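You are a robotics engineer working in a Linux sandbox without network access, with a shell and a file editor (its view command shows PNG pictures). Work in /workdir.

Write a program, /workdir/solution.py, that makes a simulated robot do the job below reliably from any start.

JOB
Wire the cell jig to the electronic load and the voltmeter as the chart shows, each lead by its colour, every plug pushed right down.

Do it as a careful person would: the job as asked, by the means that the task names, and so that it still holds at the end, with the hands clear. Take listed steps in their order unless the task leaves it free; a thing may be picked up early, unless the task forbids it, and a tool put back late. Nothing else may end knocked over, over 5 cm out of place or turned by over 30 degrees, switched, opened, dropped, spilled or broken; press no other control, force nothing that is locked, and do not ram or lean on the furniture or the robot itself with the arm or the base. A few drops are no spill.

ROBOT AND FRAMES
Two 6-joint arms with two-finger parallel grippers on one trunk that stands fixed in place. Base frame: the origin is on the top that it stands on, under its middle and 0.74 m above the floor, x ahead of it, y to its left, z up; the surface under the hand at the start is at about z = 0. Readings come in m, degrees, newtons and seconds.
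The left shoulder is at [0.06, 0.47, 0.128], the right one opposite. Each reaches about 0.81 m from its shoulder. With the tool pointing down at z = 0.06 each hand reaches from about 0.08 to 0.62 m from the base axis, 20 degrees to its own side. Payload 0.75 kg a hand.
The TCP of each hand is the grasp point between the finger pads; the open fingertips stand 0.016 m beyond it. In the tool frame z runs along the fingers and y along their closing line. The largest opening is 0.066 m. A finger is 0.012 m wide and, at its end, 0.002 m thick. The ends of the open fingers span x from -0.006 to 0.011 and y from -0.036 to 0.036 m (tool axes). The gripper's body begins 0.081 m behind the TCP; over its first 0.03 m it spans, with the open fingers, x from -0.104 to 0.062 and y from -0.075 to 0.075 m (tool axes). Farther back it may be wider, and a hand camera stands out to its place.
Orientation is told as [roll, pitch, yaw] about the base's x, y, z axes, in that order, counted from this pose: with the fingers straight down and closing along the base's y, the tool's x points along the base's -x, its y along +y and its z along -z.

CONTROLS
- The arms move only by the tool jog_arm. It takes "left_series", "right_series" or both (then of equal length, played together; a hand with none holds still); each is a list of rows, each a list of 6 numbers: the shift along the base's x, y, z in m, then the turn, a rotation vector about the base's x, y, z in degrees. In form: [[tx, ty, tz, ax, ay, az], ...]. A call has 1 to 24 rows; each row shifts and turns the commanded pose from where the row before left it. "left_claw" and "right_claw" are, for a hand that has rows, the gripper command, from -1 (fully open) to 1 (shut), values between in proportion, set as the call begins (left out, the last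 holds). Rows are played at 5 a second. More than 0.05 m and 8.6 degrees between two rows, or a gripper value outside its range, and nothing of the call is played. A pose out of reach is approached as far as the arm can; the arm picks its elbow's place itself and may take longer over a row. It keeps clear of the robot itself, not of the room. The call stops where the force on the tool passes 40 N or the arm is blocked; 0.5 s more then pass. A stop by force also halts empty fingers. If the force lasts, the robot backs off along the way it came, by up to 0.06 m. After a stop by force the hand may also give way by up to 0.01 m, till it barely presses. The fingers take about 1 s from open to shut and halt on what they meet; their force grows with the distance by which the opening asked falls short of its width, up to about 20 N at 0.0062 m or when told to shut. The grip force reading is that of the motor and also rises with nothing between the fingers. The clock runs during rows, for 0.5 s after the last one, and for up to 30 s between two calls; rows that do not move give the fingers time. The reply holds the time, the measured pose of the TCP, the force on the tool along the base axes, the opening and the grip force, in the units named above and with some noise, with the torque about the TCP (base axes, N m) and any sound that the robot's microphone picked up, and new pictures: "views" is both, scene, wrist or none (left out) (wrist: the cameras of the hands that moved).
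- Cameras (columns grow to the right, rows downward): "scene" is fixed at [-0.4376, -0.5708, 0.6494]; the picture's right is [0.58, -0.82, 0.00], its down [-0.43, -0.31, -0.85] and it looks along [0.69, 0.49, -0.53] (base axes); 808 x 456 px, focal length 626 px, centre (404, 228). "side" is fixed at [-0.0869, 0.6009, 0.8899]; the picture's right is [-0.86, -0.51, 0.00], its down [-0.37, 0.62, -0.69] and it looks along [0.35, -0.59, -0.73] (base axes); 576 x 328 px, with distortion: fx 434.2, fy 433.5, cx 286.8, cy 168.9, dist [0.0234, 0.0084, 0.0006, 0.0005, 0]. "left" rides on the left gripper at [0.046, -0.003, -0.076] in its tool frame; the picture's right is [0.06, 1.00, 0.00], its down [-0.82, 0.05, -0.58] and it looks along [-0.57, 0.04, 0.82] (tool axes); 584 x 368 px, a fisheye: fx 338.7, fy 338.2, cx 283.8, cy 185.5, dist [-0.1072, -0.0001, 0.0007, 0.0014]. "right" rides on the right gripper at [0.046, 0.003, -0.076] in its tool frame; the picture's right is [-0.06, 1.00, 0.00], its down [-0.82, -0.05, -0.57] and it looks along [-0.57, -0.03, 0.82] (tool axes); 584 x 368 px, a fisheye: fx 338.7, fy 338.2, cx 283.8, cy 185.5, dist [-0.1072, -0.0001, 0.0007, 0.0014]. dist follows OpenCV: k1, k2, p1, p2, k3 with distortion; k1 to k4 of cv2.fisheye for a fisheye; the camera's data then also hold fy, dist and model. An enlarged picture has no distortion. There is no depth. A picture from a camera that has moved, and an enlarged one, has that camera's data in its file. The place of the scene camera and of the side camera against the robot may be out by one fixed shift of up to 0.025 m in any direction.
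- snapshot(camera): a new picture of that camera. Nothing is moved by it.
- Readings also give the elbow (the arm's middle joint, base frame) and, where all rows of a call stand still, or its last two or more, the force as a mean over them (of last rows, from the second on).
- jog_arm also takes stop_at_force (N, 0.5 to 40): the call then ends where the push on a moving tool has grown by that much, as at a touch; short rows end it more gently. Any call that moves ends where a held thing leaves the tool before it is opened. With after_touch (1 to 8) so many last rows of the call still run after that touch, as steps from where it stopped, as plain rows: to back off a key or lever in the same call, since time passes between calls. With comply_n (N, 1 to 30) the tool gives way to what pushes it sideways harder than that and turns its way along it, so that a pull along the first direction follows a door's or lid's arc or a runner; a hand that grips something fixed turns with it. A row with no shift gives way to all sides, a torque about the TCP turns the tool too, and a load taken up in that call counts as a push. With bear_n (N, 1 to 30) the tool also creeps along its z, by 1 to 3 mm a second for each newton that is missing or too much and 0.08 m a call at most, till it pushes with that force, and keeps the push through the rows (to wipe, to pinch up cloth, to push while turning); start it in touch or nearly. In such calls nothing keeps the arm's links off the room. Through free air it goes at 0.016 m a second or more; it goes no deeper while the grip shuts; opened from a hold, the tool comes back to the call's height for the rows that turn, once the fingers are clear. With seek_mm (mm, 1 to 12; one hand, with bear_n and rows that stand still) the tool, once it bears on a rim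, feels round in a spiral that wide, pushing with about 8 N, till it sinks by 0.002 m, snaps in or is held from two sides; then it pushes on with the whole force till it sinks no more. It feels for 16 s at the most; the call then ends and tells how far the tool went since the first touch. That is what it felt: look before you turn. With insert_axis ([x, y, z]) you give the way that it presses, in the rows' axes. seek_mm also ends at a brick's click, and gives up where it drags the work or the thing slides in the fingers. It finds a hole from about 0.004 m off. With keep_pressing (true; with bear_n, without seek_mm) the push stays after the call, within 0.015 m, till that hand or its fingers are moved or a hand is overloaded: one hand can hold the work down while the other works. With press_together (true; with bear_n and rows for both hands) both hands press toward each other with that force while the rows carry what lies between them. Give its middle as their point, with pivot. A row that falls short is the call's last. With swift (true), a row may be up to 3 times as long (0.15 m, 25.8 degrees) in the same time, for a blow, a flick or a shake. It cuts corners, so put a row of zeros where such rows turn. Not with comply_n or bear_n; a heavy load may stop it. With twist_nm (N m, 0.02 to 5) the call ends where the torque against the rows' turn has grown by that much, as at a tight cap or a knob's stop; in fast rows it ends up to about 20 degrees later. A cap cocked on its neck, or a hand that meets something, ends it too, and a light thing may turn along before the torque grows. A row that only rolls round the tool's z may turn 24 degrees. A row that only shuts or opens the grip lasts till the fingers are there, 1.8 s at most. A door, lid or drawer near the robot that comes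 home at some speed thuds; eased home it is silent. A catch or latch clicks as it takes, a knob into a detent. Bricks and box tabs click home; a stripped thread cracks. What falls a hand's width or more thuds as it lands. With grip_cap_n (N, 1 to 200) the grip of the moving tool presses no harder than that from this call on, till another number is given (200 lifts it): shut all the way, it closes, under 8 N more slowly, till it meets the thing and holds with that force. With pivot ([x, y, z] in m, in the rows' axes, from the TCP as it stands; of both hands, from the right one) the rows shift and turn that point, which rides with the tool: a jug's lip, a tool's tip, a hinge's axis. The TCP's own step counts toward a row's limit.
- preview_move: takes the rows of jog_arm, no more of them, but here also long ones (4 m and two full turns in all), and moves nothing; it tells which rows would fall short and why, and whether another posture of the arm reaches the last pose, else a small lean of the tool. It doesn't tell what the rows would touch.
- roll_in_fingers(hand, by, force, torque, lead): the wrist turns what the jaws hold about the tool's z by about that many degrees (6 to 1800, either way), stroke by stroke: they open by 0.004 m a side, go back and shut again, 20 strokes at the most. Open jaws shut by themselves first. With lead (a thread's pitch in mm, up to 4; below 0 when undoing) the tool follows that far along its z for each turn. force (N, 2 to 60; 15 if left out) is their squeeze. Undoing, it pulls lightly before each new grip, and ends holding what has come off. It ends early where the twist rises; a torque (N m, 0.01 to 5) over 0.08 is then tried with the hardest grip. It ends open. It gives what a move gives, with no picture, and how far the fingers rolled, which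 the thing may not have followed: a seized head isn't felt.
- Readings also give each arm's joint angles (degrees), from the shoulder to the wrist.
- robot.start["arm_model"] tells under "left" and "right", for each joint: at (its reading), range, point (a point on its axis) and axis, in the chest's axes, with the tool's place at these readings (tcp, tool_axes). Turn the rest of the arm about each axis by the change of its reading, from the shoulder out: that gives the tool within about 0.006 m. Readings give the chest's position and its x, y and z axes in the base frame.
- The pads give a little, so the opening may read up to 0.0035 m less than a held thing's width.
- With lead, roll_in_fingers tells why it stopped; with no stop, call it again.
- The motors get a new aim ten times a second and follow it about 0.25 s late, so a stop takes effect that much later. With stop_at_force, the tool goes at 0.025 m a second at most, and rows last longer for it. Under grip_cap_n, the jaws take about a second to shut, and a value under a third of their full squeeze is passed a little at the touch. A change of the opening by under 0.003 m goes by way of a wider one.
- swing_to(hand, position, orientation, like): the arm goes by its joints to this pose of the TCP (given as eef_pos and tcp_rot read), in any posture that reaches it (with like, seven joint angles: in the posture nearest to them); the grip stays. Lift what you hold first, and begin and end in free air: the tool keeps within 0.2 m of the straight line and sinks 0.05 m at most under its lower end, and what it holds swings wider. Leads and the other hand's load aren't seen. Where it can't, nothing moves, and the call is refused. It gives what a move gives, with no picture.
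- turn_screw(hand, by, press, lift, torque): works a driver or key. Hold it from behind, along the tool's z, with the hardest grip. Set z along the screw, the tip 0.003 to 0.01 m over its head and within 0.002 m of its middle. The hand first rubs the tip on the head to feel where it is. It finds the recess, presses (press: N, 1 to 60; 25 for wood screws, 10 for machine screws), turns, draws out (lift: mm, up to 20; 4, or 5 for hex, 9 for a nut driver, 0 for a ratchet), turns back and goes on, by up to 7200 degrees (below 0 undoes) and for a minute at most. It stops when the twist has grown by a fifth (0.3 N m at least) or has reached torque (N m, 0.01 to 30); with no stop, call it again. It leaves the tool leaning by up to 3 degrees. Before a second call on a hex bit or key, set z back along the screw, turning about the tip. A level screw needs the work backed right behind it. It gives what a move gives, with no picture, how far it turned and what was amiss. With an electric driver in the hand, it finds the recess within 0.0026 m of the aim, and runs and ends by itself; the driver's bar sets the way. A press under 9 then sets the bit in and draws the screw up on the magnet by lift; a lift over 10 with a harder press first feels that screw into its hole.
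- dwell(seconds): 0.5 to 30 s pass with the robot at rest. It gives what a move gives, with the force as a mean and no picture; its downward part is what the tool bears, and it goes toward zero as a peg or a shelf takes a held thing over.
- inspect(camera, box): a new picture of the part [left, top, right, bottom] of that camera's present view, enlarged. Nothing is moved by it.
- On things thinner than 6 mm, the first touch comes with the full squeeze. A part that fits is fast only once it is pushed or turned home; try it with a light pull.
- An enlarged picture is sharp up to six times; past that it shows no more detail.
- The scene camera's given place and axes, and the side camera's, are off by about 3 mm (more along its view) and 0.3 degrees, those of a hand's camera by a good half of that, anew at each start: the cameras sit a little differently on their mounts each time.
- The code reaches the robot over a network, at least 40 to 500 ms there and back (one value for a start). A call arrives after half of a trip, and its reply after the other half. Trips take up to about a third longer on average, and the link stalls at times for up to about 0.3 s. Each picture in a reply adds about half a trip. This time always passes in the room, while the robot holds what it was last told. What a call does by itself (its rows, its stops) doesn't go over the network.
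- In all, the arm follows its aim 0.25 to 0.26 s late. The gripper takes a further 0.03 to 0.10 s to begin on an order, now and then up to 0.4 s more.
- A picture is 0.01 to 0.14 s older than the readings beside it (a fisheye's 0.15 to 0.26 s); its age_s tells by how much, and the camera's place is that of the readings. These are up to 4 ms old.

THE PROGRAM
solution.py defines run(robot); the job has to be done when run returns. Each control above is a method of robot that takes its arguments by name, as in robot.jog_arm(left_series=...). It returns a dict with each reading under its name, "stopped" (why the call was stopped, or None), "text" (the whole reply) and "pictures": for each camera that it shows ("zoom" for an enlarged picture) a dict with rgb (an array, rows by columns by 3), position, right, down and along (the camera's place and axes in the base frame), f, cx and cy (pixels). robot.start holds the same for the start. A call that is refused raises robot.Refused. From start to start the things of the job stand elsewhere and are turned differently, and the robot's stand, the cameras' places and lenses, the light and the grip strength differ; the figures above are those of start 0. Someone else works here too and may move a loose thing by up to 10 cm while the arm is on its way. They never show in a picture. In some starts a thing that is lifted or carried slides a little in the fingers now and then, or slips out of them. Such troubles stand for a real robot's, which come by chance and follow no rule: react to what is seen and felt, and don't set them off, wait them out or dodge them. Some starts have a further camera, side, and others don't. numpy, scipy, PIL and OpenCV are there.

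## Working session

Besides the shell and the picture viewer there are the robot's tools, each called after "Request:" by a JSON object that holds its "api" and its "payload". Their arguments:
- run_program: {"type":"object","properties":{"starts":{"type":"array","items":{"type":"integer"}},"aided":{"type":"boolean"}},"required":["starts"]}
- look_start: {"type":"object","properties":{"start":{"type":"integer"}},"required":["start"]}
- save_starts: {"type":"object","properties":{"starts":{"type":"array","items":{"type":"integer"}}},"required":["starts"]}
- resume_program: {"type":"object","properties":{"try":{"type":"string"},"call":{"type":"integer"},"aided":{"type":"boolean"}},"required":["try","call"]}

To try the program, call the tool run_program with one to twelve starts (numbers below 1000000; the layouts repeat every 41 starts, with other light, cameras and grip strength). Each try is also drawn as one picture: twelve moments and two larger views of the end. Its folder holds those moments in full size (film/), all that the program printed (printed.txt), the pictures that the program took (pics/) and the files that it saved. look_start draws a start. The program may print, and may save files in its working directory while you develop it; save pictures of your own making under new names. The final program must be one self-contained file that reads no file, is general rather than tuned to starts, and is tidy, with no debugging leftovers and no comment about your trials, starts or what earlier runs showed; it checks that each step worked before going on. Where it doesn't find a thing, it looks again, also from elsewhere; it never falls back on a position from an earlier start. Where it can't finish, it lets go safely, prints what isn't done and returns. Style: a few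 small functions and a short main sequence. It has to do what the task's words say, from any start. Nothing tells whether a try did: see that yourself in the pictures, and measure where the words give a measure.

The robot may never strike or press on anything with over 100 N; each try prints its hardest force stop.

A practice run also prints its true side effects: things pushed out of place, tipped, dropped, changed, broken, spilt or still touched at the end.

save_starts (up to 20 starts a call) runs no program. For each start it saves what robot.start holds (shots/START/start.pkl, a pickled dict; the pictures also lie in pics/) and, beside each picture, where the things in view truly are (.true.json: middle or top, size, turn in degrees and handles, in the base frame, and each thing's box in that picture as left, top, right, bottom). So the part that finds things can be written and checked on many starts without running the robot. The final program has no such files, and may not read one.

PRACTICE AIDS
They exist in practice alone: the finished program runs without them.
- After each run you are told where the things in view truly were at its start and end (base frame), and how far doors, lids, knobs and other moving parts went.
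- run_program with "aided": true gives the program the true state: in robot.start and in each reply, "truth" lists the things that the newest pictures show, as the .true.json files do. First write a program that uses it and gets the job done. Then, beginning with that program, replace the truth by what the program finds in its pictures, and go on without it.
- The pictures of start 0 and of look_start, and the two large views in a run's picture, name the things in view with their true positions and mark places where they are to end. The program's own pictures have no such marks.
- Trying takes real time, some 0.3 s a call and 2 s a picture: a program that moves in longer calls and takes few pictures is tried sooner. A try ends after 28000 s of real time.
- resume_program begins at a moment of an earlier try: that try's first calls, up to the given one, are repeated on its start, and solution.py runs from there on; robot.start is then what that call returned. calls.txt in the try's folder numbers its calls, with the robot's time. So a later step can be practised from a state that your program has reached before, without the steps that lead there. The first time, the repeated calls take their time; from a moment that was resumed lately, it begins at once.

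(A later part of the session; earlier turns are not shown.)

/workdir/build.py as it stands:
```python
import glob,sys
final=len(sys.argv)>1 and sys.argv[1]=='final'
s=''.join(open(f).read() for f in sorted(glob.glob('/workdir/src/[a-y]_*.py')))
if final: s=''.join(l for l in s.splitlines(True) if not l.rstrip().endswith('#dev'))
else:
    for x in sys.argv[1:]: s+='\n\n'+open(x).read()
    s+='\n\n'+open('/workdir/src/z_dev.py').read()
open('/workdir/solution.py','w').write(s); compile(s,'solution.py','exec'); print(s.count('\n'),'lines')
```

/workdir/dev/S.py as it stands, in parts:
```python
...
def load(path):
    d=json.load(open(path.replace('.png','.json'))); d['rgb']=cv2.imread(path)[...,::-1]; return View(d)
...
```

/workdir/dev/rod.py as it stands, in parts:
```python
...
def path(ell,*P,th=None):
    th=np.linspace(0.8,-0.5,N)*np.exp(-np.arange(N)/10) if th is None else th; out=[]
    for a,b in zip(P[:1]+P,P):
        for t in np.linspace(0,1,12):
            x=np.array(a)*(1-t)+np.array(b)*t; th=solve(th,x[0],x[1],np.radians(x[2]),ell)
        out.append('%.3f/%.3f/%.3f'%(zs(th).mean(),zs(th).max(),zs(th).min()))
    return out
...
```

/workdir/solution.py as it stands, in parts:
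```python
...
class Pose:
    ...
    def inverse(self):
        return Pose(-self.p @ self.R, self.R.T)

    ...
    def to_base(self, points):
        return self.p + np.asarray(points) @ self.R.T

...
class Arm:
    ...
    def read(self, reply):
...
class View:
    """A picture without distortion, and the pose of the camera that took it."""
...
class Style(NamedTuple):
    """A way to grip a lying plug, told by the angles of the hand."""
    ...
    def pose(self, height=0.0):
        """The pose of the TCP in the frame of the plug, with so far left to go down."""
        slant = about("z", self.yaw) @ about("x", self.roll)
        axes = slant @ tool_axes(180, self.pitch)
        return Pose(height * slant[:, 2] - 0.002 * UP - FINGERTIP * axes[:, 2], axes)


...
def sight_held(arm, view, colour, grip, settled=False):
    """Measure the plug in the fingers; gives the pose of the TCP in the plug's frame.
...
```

```bash
cd /workdir && sed -n 760,1300p solution.py
```

```text
BALLS = np.array(FINGER_BALLS + HAND_BALLS)
DETOUR = 4  # the cost of laying a plug down to grip it anew
TOWING_LENGTH = 0.35


class Style(NamedTuple):
    """A way to grip a lying plug, told by the angles of the hand."""
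    pitch: int = 126
    yaw: int = 0
    roll: int = 0

    @property
    def makeshift(self):
        """Such a grip cannot stand the plug up, only bring it to a better place."""
        return self.pitch < 110

    @property
    def cost(self):
        lean = {126: 0, 121: 0.3, 116: 0.9, 100: DETOUR + 0.5, 85: DETOUR + 0.8}[self.pitch]
        return lean + (((self.yaw + 90) % 180 - 90) / 20) ** 2 + (self.roll / 14) ** 2

    def pose(self, height=0.0):
        """The pose of the TCP in the frame of the plug, with so far left to go down."""
        slant = about("z", self.yaw) @ about("x", self.roll)
        axes = slant @ tool_axes(180, self.pitch)
        return Pose(height * slant[:, 2] - 0.002 * UP - FINGERTIP * axes[:, 2], axes)


STYLES = sorted((style for style in itertools.starmap(Style, itertools.product(
    (126, 121, 116, 100, 85), [*range(-24, 25, 8), *range(156, 205, 8)], range(-21, 22, 7)))
    if style.makeshift or style.yaw < 90), key=lambda style: style.cost)


def upright(ring, azimuth, height, back=0.0):
    """A plug that stands with its tip so high over a ring, for a hand that points toward the azimuth."""
    axes = swing(UP, ring.R[:, 2]) @ about("z", azimuth + 180) @ about("y", 90)
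    return Pose(ring.p + axes @ [-TIP - height, 0, back], axes)


def strain(obstacles, arm, pose):
    """The cost of a pose: it grows near joint limits and near obstacles."""
    margins = arm.margins(pose)
    if margins.min() < 0:
        return np.inf
    centres = pose.to_base(BALLS[:, :3])
    centres = np.r_[centres, np.linspace(centres[-1], arm.elbow_at(arm.angles(pose)), 6)[1:]]
    radii = np.r_[BALLS[:, 3], [0.035] * 5]
    if np.any(arm.foot.distance(centres) < radii):
        return np.inf
    gaps = np.array([(centres[:, 2] - radii)[len(FINGER_BALLS):].min()]
                    + [min(block.distance(centres) - radii) for block in obstacles])
    return 3 * np.sum((1 - margins / JOINT_COMFORT).clip(0) ** 2) + np.sum(((0.018 - gaps).clip(0) / 0.01) ** 2)


def best_grip(bench, arm, plug):
    """The cheapest grip on a lying plug, as (cost, style)."""
    obstacles, best = bench.obstacles(), (np.inf, None)
    for style in itertools.takewhile(lambda style: style.cost < best[0], STYLES):
        cost = style.cost + sum((tried == style) + 1.5 * (tried.makeshift == style.makeshift)
                                for hand, tried in bench.fumbles if tried and hand is arm)
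        if cost < best[0]:
            pose, over = plug @ style.pose(), plug @ style.pose(0.045)
            if arm.margins(over).min() > 0 and abs(arm.angles(over) - arm.angles(pose)).max() < 60:
                best = min(best, (cost + strain(obstacles, arm, pose), style), key=lambda option: option[0])
    return best


def best_hold(bench, arm, plug, cable, styles=(Style(85), Style(100), Style(85, 180), Style(100, 180))):
    """Where and how to take a cable so as to move its plug, as (place, style)."""
    def cost(option):
        place, style = option
        return (sum(strain(obstacles, arm, place @ style.pose(height)) for height in (0, 0.07))
                + ((np.linalg.norm(place.p - plug.p) - 0.08) / 0.05) ** 2)
    obstacles = bench.obstacles()
    return min(itertools.product(cable, styles), key=cost)


def best_approach(bench, arm, socket, grip):
    """The cheapest way for the hand to point at a socket, as (cost, azimuth)."""
    def cost(azimuth):
        poses = [upright(level(socket.place), azimuth, *stage) @ grip for stage in ((-0.017, 0), (0.04, 0.08))]
        room = min(np.linalg.norm(arm.to_wrist(pose)[:2]) for pose in poses)
        stretch = sum(np.linalg.norm(poses[1].p - place) for place in bench.anchors(socket.colour))
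        return (sum(strain(obstacles, arm, pose) for pose in poses) + (max(0, 0.19 - room) / 0.04) ** 2
                + (max(0, stretch - 0.32) / 0.03) ** 2 + (azimuth / 70) ** 2
                + bench.misses[arm, socket, round(azimuth / 30)])
    obstacles = bench.obstacles()
    return min((cost(azimuth), azimuth) for azimuth in range(-110, 111, 5))


def best_arm(bench, plug, socket):
    """The arm that takes the plug to the socket most easily, as (cost, arm)."""
    options = []
    for arm in bench.arms:
        cost, style = best_grip(bench, arm, plug)
        if style and not style.makeshift:
            cost += min(best_approach(bench, arm, socket, Style(style.pitch).pose())[0], DETOUR)
        options.append((min(cost, 20 + np.linalg.norm(plug.p - arm.shoulder)), arm))
    return min(options, key=lambda option: option[0])


def towed(plug, socket):
    """Where a plug will lie once the other end of its lead has been carried to the socket."""
    away = (plug.p - socket.place) * [1, 1, 0]
    slack = TOWING_LENGTH - np.linalg.norm(away)
    return plug if slack > 0 else level(plug.p + slack * unit(away), heading(away))


def next_job(bench, colour):
    """Which end of the lead to do now, as (arm, plug, socket). An awkward end should not wait to be nudged."""
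    plugs, sockets = find_plugs(bench, colour), bench.free(colour)
    if not plugs:
        raise Setback(f"no loose {colour} plug is to be seen")
    if len(plugs) < len(sockets):
        sockets = [sockets[int(plugs[0].R[1, 0] < 0)]]
    ends, options = list(zip(plugs, sockets)), []
    for (plug, socket), (other_plug, other_socket) in zip(ends, reversed(ends)):
        cost, arm = best_arm(bench, plug, socket)
        if other_socket is not socket:
            later = towed(other_plug, socket)
            cost += (1.3 if later is other_plug else 0.7) * min(best_arm(bench, later, other_socket)[0], 10)
            cost += ((np.linalg.norm(other_plug.p - socket.place) - 0.3) / 0.1) ** 2
            if colour == "blue" and other_socket.box is bench.jig:
                cost += 3 * DETOUR  # the slack of this short span would come to lie on the jig, round the socket
        options.append((cost, arm, plug, socket))
    return min(options, key=lambda option: option[0])[1:]


def best_spot(bench, arm, socket, grip):
    """A pose on the bench where the held plug can be laid down, and taken up well for its socket."""
    obstacles, here, colour = bench.obstacles(), arm.pose.p, socket.colour
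    anchor = (bench.anchors(colour) + [plug.p for plug in bench.loose[colour]] + [here * [1, -1, 1]])[0]
    others = [plug.p for plugs in bench.loose.values() for plug in plugs]
    onward = {each: min(best_approach(bench, each, socket, Style().pose())[0], 20) for each in bench.arms}
    best = (np.inf, level([*here[:2], LYING], heading((arm.pose @ grip.inverse()).R[:, 1]) - 90))
    for x, y, turn in itertools.product(np.arange(0.1, 0.34, 0.03), np.arange(-0.33, 0.34, 0.03), range(-60, 61, 20)):
        spot = level([x, y, LYING], heading([x, y] - anchor[:2]) + turn)
        cost = ((turn / 40) ** 2 + 4 * np.linalg.norm(spot.p - here)
                + ((np.linalg.norm(spot.p - anchor) - 0.29) / 0.06) ** 4
                + sum(3 for other in others if np.linalg.norm(spot.p - other) < 0.06))
        if cost < best[0]:
            cost += strain(obstacles, arm, spot @ grip)
            cost += min(strain(obstacles, each, spot @ Style().pose()) + onward[each] for each in bench.arms)
            best = min(best, (cost, spot), key=lambda option: option[0])
    return best[1]


# ---------------------------------------------------------------- handling

GRIP_OPENING = 0.028
TOUCH = 8.5  # N: an upward force that is more than the joints' friction
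HARDEST_PUSH = 33  # N
CAMERA = np.array([0.046, 0, -0.076])  # in the tool frame
PIN_LENGTH = TIP - BODY[0] / 2


def holding(arm):
    return 0.0105 < arm.width < 0.0145


def sight_lying(view, colour, plug, span, least=0.45):
    """Measure a plug on the bench. Its roll is left out: the fingers will square it."""
    plug = track(view, PlugShape, colour, level(plug.p, heading(plug.R[:, 0])), span, least)
    return Pose(plug.p, about("z", heading(plug.R[:, 0])) @ about("y", -np.degrees(np.arcsin(plug.R[2, 0]))))


def sight_held(arm, view, colour, grip, settled=False):
    """Measure the plug in the fingers; gives the pose of the TCP in the plug's frame.

    Clutter behind the pin spoils the measure, so a settled grip is kept unless the plug has plainly slid.
    """
    if not holding(arm):
        raise Setback(f"the {colour} plug is not in the fingers")
    last = arm.pose @ grip.inverse()
    slack = (0.7, 1, 0.03, 0.1, 0.1, 1) if settled else (0.7, 2, 3, 0.1, 5, 2)
    plug, agreement = fit(view, HeldShape, colour, last, slack)
    bar = agreement + (0.12 if settled else 0.03)
    lost = agreement < (0.22 if settled else 0.45)
    pitches, slides = (range(-40, 41, 8), (0, -0.008, 0.008)) if lost else ((0, -8, 8), [0])
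    for pitch, slide in itertools.product(pitches, slides):
        slid, share = fit(view, HeldShape, colour, last @ Pose([slide, 0, 0], about("y", pitch)), (5, 2, 3, 0.1, 8, 2))
        if (score := share - abs(pitch) / 400 - 4 * abs(slide)) > bar:
            plug, agreement, bar = slid, share, score
    if agreement < 0.12:
        raise Setback(f"the {colour} plug sits badly in the fingers")
    grip = plug.inverse() @ arm.pose
    return grip


def choose_grip(bench, arm, plug):
    """The way to grip a lying plug, or None where the cable is the better hold: for want of room, or after fumbles."""
    cost, style = best_grip(bench, arm, plug)
    return style if cost < 9 + sum(-2 if tried else 5 for _, tried in bench.fumbles) else None


def hover(bench, arm, colour, plug, style):
    """Bring the hand over a lying plug; gives the plug as seen from there, and the way to grip it, if any."""
    bring(bench, arm, above(arm, plug @ style.pose(0.04), 0.065), opening=FULL_OPENING)
    view = arm.look(WIDE)
    seen = sight_lying(view, colour, plug, 0.06, least=0.54)
    place = np.r_[(seen.p - drift(bench, view, seen.p))[:2], np.clip(plug.p[2], seen.p[2] - 0.012, seen.p[2] + 0.012)]
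    style = choose_grip(bench, arm, Pose(place, seen.R))
    if style and abs(arm.angles(seen @ style.pose()) - arm.joints).max() > 60:
        arm.move(above(arm, seen @ style.pose(0.04), 0.05))
        seen = sight_lying(arm.look(WIDE), colour, seen, 0.03)
    return seen, style


def lower(arm, goal):
    """Steer down to the goal. Tells whether the fingers have touched something, and takes the push off if so."""
    arm.steer(goal, step=min(0.009, 25 / arm.stiffness()))
    touched = arm.force[2] > TOUCH
    if touched:
        arm.move(arm.aim.shifted((arm.force[2] - 3) / arm.stiffness() * UP))
    return touched


def close_in(arm, colour, plug, style):
    """Lower the fingers round a lying plug, measuring it at each stage. Gives by how much they miss their place."""
    arm.steer(above(arm, plug @ style.pose(0.055)), opening=0.04)
    plug = sight_lying(arm.look(NEAR), colour, plug, 0.02)
    arm.grip(GRIP_OPENING)
    for stage, height in enumerate((0.018, 0, 0, 0, 0)):
        touched = lower(arm, plug @ style.pose(height))
        plug = sight_lying(arm.look(NEAR), colour, plug, 0.02)
        miss = plug.to_local(arm.pose.to_base(FINGERTIP * UP)) - style.pose().to_base(FINGERTIP * UP)
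        if np.all(np.abs(miss) < ([0.006, 0.008, 0.006] if touched or stage == 4 else [0.003, 0.005, 0.002])):
            return miss
        if touched:
            arm.steer(arm.pose.shifted(0.003 * UP))
            if miss[2] > height + 0.012:
                break
    raise Setback(f"the fingers did not get round the {colour} plug")


def take_plug(arm, colour, plug, style):
    """Grip a lying plug and lift it; gives the pose of the TCP in the plug's frame."""
    miss = close_in(arm, colour, plug, style)
    arm.grip(0)
    if not holding(arm):
        raise Setback(f"no clean grip on the {colour} plug")
    clear = arm.aim.shifted(plug.R @ (style.pose(0.04).p - style.pose().p))
    arm.move(clear, above(arm, clear, 0.05), step=0.02)
    return Style(style.pitch, 180 * (style.yaw > 90)).pose().shifted(miss * [1, 0, 1])


def take_cable(bench, arm, colour, end):
    """Lift the end of a lead by its cable; gives the pose of the TCP in the plug's frame."""
    place, style = best_hold(bench, arm, end, end.cable)
    bring(bench, arm, above(arm, place @ style.pose(0.07)), opening=FULL_OPENING)
    view = arm.look(WIDE)
    starts = [place @ level([0.025, y, 0]) for y in np.linspace(-0.04, 0.04, 41)]
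    cable = max((trace_cable(view, colour, start) for start in starts), key=len)
    if len(cable) < 4:
        raise Setback(f"lost sight of the {colour} cable")
    place, style = best_hold(bench, arm, end, cable[1:], [style])
    arm.steer(above(arm, place @ style.pose(0.055)), opening=0.034)
    for height in np.arange(0.03, -0.03, -min(0.006, 15 / arm.stiffness())):
        if lower(arm, place @ style.pose(height)):
            break
    arm.grip(0)
    if arm.width < 0.001:
        raise Setback(f"no grip on the {colour} cable")
    arm.move(above(arm, arm.aim, 0.08), step=0.02)
    return style.pose().shifted([-np.linalg.norm(place.p - end.p), 0, 0])


def pick_up(bench, arm, colour, end):
    """Lift the end of a lead, by the plug if that can be; gives the pose of the TCP in the plug's frame."""
    plug, style = end, choose_grip(bench, arm, end)
    try:
        if style:
            plug, style = hover(bench, arm, colour, end, style)
        grip = take_plug(arm, colour, plug, style) if style else take_cable(bench, arm, colour, end)
    except Setback:
        bench.fumbles.append((arm, style))
        raise
    bench.fumbles.clear()
    bench.loose[colour] = [other for other in bench.loose[colour] if other is not end]
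    return grip


def lay_down(bench, arm, socket, grip):
    """Lay the held plug on a free part of the bench."""
    spot = best_spot(bench, arm, socket, grip)
    rise(arm, 0.11)
    arm.move(above(arm, spot @ grip, 0.08), above(arm, spot @ grip, 0.025))
    lower(arm, (spot @ grip).shifted(0.003 * UP))
    bench.loose[socket.colour].append(spot)


class Insertion:
    """Steers a held plug into a socket by the hand camera."""

    def __init__(self, bench, arm, socket, grip, azimuth):
        self.bench, self.arm, self.socket, self.grip, self.azimuth = bench, arm, socket, grip, azimuth
        self.ring, self.snapped = level(socket.place), False
        self.trail = np.zeros(3)  # from the aim to the tool, when it goes down freely

    @property
    def workable(self):
        """Whether the plug is held, and so that the camera will look down on the ring."""
        return holding(self.arm) and TIP - self.grip.to_base(CAMERA)[0] > 0.025

    @property
    def tip(self):
        """The place of the pin's tip in the frame of the ring."""
        return self.ring.to_local((self.arm.pose @ self.grip.inverse()).to_base([TIP, 0, 0]))

    @property
    def entered(self):
        return self.snapped or holding(self.arm) and self.tip[2] < -0.0035 and np.hypot(*self.tip[:2]) < 0.008

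    def goal(self, height, back=0.0):
        return upright(self.ring, self.azimuth, height, back) @ self.grip

    def glide(self, height, short=0.0):
        """The pose at that height in which the camera sees the tip so far short of the hole."""
        down, _, back = unit([TIP, 0, 0] - self.grip.to_base(CAMERA))
        return self.goal(height, short - height * back / max(down, 0.28))

    def survey(self, span, box=HELD, least=0.7):
        """Look at plug and ring."""
        view = self.arm.look(box)
        self.grip = sight_held(self.arm, view, self.socket.colour, self.grip)
        self.ring = track(view, RingShape, self.socket.colour, self.ring, span, least)
        if self.bench.is_partner(self.socket, self.ring.p):
            self.ring = level(self.socket.place)
            raise Setback(f"took another ring for that of {self.socket}")

    def measure(self, span=0.0):
        """Look at plug and ring from close by, taking their attitudes as known."""
        view = self.arm.look(HELD)
        self.grip = sight_held(self.arm, view, self.socket.colour, self.grip, settled=True)
        self.ring = track(view, RingShape, self.socket.colour, self.ring, span, least=0.3, slack=(8, 8, 8, 0.3, 0.3, 1))

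    def advance(self, pose):
        if not self.workable:
            raise Setback(f"the {self.socket.colour} plug has slipped in the fingers")
        self.arm.steer(pose)

    def find_ring(self):
        """Carry the plug to where the ring comes into view; where it does not, tip the camera farther down."""
        for nod, aside, least in ((0, 0, 0.7), (20, 0.03, 0.7), (35, -0.03, 0.5)):
            if self.workable:
                tipped = upright(self.ring, self.azimuth, 0.08, 0.06) @ Pose([0, aside, 0], about("y", -nod))
                bring(self.bench, self.arm, tipped @ self.grip if nod else self.glide(0.045, short=-0.025))
                with suppress(Setback):
                    return self.survey(0.1 if nod else 0.08, WIDE, least)
        raise Setback(f"could not line the plug up with {self.socket}")

    def line_up(self):
        """Bring the tip to just over the hole. A cable may lie before it and hide the ring, so the pin hops there."""
        for height, short in ((0.032, -0.016), (0.012, 0.016)):
            self.advance(self.glide(height, short))
            with suppress(Setback):
                self.survey(0.03)
        self.advance(self.goal(0.035, back=0.025))
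        self.advance(self.goal(0.03))
        for height in (0.008, 0.004, 0.003, 0.003):
            self.advance(self.goal(height))
            self.trail = self.arm.pose.p - self.arm.aim.p
            self.measure(0.015)
            if np.hypot(*self.tip[:2]) < 0.002 and self.tip[2] < 0.006:
                return

    def enter(self):
        """Lower the pin. Where it lands beside the hole, slide it there under a light push, or feel for it."""
        self.arm.steer(self.goal(-0.004), step=0.004)
        for _ in range(8):
            self.measure()
            if self.entered:
                return
            if self.tip[2] > 0.007 and self.arm.force[2] > 2 * TOUCH:
                raise Setback(f"something stands in the way to {self.socket}")
            sink = 0.005 if self.tip[2] < -0.0012 else np.clip(TOUCH - self.arm.force[2], -6, 6) / STIFFNESS
            self.arm.steer(self.goal(min(self.tip[2], 0.001) - sink), step=0.002)
        self.arm.seek(-self.ring.R[:, 2], force=10)
        self.snapped = "snap" in self.arm.heard
        self.measure()

    def push(self):
        """Push until the plug has snapped in and will go no farther, then take the push off."""
        arm, start, down = self.arm, self.arm.pose, -self.ring.R[:, 2]
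        enough = HARDEST_PUSH if self.snapped else 20
        for _ in range(16):
            spare, way = HARDEST_PUSH - np.linalg.norm(arm.force), arm.pose.p - start.p
            if spare < 2 or self.snapped and arm.force[2] > enough or np.linalg.norm(np.cross(way, down)) > 0.004:
                break
            arm.steer(start.shifted((way @ down + min(0.004, spare / STIFFNESS)) * down), step=0.0025)
            self.snapped |= "snap" in arm.heard
        arm.move(Pose(arm.pose.p - self.trail, arm.aim.R), step=0.008)

    def is_home(self):
        """Seen from so low, the ring may not show; its last place and the snap then have to do."""
        try:
            self.measure()
        except Setback:
            return self.snapped and self.tip[2] + PIN_LENGTH < 0.0009
        return self.tip[2] + PIN_LENGTH < 0.0005

    def regrip(self):
        """Let the standing plug right itself, and take it again by the upper half of its body."""
        plug = upright(self.ring, self.azimuth, self.tip[2])
        self.arm.grip(GRIP_OPENING)
        hold = self.grip.shifted([-0.003, 0, -0.002] - self.grip.to_base(FINGERTIP * UP))
        for _ in range(3):
            self.arm.steer(plug @ hold, step=0.004)
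        self.arm.grip(0)
        self.grip = plug.inverse() @ self.arm.pose

    def pull_out(self):
        arm, start, up = self.arm, self.arm.pose, self.ring.R[:, 2]
        for _ in range(20):
            way = (arm.pose.p - start.p) @ up
            if way > PIN_LENGTH + 0.005 or arm.force[2] < -25:
                break
            with suppress(Setback):
                arm.steer(start.shifted((way + 0.008) * up), step=0.004)
        self.grip = sight_held(arm, arm.look(HELD), self.socket.colour, self.grip)
        self.snapped = False

    def set_in(self):
        """Get the pin into the hole."""
        for _ in range(4):
            self.find_ring()
            with suppress(Setback):
                self.line_up()
                self.enter()
            if self.entered:
                return
            self.arm.move(self.arm.aim.shifted(0.025 * UP))
        raise Setback(f"the pin did not get into {self.socket}")

    def seat(self):
        """Push the plug right down. If it will not go, a cable may be caught under it, so it comes out again."""
        for _ in range(2):
            with suppress(Setback):
                self.push()
                if self.is_home():
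                    return
            self.regrip()
        self.socket.jams += 1
        if self.socket.jams <= 3:
            self.pull_out()
        raise Setback(f"the plug did not go home in {self.socket}")

    def leave(self):
        self.arm.grip(GRIP_OPENING)
        self.arm.steer(self.goal(0.005, 0.025))
        self.arm.move(self.goal(0.06, 0.07), step=0.025)


def plan_insertion(bench, arm, socket, grip):
    """An insertion with the plug as it is held, or None where a new grip would serve much better."""
    grip = sight_held(arm, arm.look(HELD), socket.colour, grip)
    cost, azimuth = best_approach(bench, arm, socket, grip)
    easiest = min(best_approach(bench, each, socket, Style().pose())[0] for each in bench.arms)
    insertion = Insertion(bench, arm, socket, grip, azimuth)
    return insertion if insertion.workable and cost < easiest + DETOUR else None


def plug_in(bench, colour):
    """Take one end of a lead to its socket, or at least to where it can be gripped for that."""
    check_boxes(bench)
    arm, end, socket = next_job(bench, colour)
    socket.box.doubtful = True
    grip = insertion = None
    try:
        grip = pick_up(bench, arm, colour, end)
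        if holding(arm) and (insertion := plan_insertion(bench, arm, socket, grip)):
            bench.misses[arm, socket, round(insertion.azimuth / 30)] += 1
            insertion.set_in()
            insertion.seat()
            socket.home = True
            socket.box.doubtful = np.linalg.norm((insertion.ring.p - socket.place)[:2]) > 0.04
            bench.misses.clear()
    finally:
        if insertion and insertion.entered:
            socket.plugged = True
            insertion.leave()
        else:
            with suppress(Setback):
                if grip and arm.width > 0.001:
                    lay_down(bench, arm, socket, grip)
            arm.grip(GRIP_OPENING)
        rise(arm)


def count_crossings(bench, colours):
    """How often each lead is seen to pass under something, in a view from either side."""
    crossings, x = Counter(), 0.55 * bench.jig.pose.p[0]
    with suppress(Setback):
        for view in itertools.islice(overviews(bench, [(x, 0.12), (x, -0.16)]), 2):
            crossings.update(colour for colour in colours for end in loose_ends(bench, view, colour)
                             if is_crossed(view, colour, end.cable))
    return crossings


def working_order(bench):
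    """The leads in turn: a long reach across the jig before a plug stands in its way, but none from under another."""
    waiting = ["black", "blue"] + (["yellow", "red"] if bench.jig.pose.p[1] < 0 else ["red", "yellow"])
    crossings = Counter(waiting)
    while waiting:
        if crossings[waiting[0]] and len(waiting) > 1:
            crossings = count_crossings(bench, waiting)
        colour = min(waiting, key=lambda each: crossings[each])
        waiting.remove(colour)
        yield colour


def attempt(step, *arguments):
    """Run a step and tell whether it worked."""
    try:
        step(*arguments)
        return True
    except Setback as setback:
        print(f"Setback: {setback}.")
        return False


def connect(bench, colour):
    """Plug in what is still loose of one lead."""
    bench.fumbles.clear()
    for _ in range(8):
        if bench.free(colour):
            attempt(plug_in, bench, colour)


def run(robot):
    bench = Bench(robot)
    for arm in sorted(bench.arms, key=lambda arm: -abs(arm.pose.p[1])):
        attempt(park, arm)
    if any(attempt(find_boxes, bench, bench.boxes) for _ in range(3)):
        for colour in itertools.chain(working_order(bench), 2 * COLOURS):
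            connect(bench, colour)
    for arm in bench.arms:
        attempt(park, arm)
    for socket in bench.sockets:
        if not socket.home:
            print(f"Not done: {socket} has no plug pushed right down.")
```

```bash
cd /workdir && cat runs/041_start6155/pics/286_zoom.json | head -40; ls runs/041_start6155/pics | grep -v png | head -8; cat runs/041_start6155/pics/000_left.json | head -c 800; ls dev | head -80
```

```text
{"position": [0.0878, 0.2463, 0.1257], "right": [-0.1887, 0.9812, -0.0402], "down": [-0.1401, 0.0136, 0.99], "along": [0.972, 0.1925, 0.1349], "f": 376.7, "cx": 291.3, "cy": 295.3, "age_s": 0.187}000_left.json
000_right.json
000_scene.json
000_side.json
005_zoom.json
008_zoom.json
011_zoom.json
014_zoom.json
{"position": [0.2521, 0.1858, 0.3676], "right": [-0.0545, 0.9985, 0.0108], "down": [0.8229, 0.0388, 0.5669], "along": [0.5656, 0.0398, -0.8237], "f": 338.7, "cx": 283.8, "cy": 185.5, "fy": 338.2, "dist": [-0.1072, -0.0001, 0.0007, 0.0014], "model": "fisheye", "age_s": 0.193}S.py
bank
bank.py
base0.py
bench.py
brief.sh
c22.pkl
c_old.py
cal1.py
cam.py
ed.py
fit0.py
fit1.py
lib1.py
lying.py
mkres.py
mont.py
out
over.pkl
part.sh
res.py
rod.py
shots.py
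show.py
src_016
src_034
src_036
src_040
stats.py
t1.py
t10.py
t11.py
t12.py
t13.py
t14.py
t15.py
t16.py
t17.py
t18.py
t19.py
t2.py
t20.py
t21.py
t22.py
t23.pkl
t23.py
t24.py
t25.py
t3.py
t4.py
t5.py
t6.py
t7.py
t8.py
t9.pkl
t9.py
truth.py
v
vis0.py
worst.py
x1.py
x2.py
x20.py
x3.py
x4.py
x5.py
x6.py
x7.py
x8.py
zoom.py
```

View /workdir/runs/041_start6155/pics/286_zoom.png

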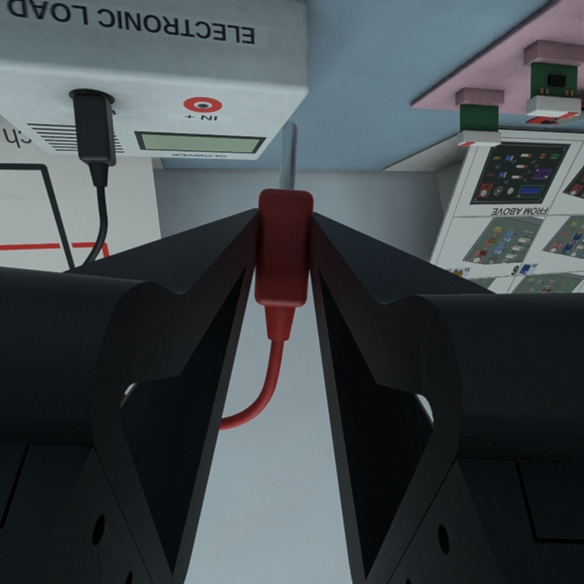

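```bash
cd /workdir && cat > dev/y1.py <<'E'
import sys, json, pickle, glob
sys.path.insert(0,'/workdir')
import numpy as np
from PIL import Image
import solution as S
d='runs/041_start6155/pics/'
def view(n):
    j=json.load(open(d+f'{n}.json')); j['rgb']=np.array(Image.open(d+f'{n}.png').convert('RGB')); return S.View(j)
class A: width=0.0125
# nominal mount
from scipy.spatial.transform import Rotation
eye=S.Pose(np.array([0.046,-0.003,-0.076]),Rotation.from_matrix(np.transpose([[0.06,1,0],[-0.82,0.05,-0.58],[-0.57,0.04,0.82]])).as_matrix())
mount=eye.inverse()
for pitch in (126,121,116,100,85):
    grip=S.Style(pitch).pose()
    out=[f'style {pitch}: nominal margin {1000*(S.TIP-grip.to_base(S.CAMERA)[0]):.1f}']
    for n in ('283_zoom','286_zoom'):
        v=view(n); a=A(); a.pose=v.eye@mount
        try:
            grip=S.sight_held(a,v,'red',grip)
            out.append(f'{n} margin {1000*(S.TIP-grip.to_base(S.CAMERA)[0]):.1f} pitch {90+np.degrees(np.arcsin(grip.R[0,2])):.1f} tip {np.round(1000*grip.to_base(S.FINGERTIP*S.UP),1)}')
        except S.Setback as e: out.append(str(e))
    print(' | '.join(out))
for n in ('278_zoom','280_zoom'):
    p=view(n).eye@mount; print(n, np.round(p.p,3), 'tool tilt from down', np.degrees(np.arccos(-p.R[2,2])).round(1))
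E
python dev/y1.py
```

```text
style 126: nominal margin 48.9 | 283_zoom margin 26.8 pitch 115.1 tip [ 2.5 -2.   0.2] | 286_zoom margin 23.1 pitch 113.0 tip [ 2.5 -2.  -0.6]
style 121: nominal margin 40.0 | 283_zoom margin 27.6 pitch 115.5 tip [ 2.6 -2.   0.4] | 286_zoom margin 23.1 pitch 113.0 tip [ 2.5 -2.  -0.6]
style 116: nominal margin 31.0 | 283_zoom margin 24.2 pitch 113.6 tip [ 2.5 -2.  -0.6] | 286_zoom margin 22.9 pitch 112.9 tip [ 2.5 -2.  -0.6]
style 100: nominal margin 2.7 | 283_zoom margin 23.9 pitch 113.4 tip [ 2.5 -2.  -0.6] | 286_zoom margin 22.9 pitch 112.9 tip [ 2.5 -2.  -0.6]
style 85: nominal margin -21.8 | 283_zoom margin 23.9 pitch 113.4 tip [ 2.5 -2.  -0.6] | 286_zoom margin 22.9 pitch 112.9 tip [ 2.5 -2.  -0.6]
278_zoom [0.191 0.378 0.033] tool tilt from down 40.8
280_zoom [0.19  0.377 0.018] tool tilt from down 40.3
```

```bash
cd /workdir && grep -n -A3 "grip = plug.inverse() @ arm.pose" src/*.py
```

```text
src/f_work.py:41:    grip = plug.inverse() @ arm.pose
src/f_work.py-42-    grip.q = agreement  #dev
src/f_work.py-43-    return grip
src/f_work.py-44-
```

```bash
cd /workdir && cp solution.py dev/final_041.py && python - <<'E'
p='src/f_work.py'
s=open(p).read()
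s=s.replace("""    grip = plug.inverse() @ arm.pose
    grip.q = agreement  #dev
    return grip
""","""    grip = plug.inverse() @ arm.pose  #dev
    grip.q = agreement  #dev
    return grip  #dev
    return plug.inverse() @ arm.pose
""")
open(p,'w').write(s)
E
python build.py final; diff dev/final_041.py solution.py; python -c "import solution"
```

```text
1299 lines
945,946c945
<     grip = plug.inverse() @ arm.pose
<     return grip
---
>     return plug.inverse() @ arm.pose
```

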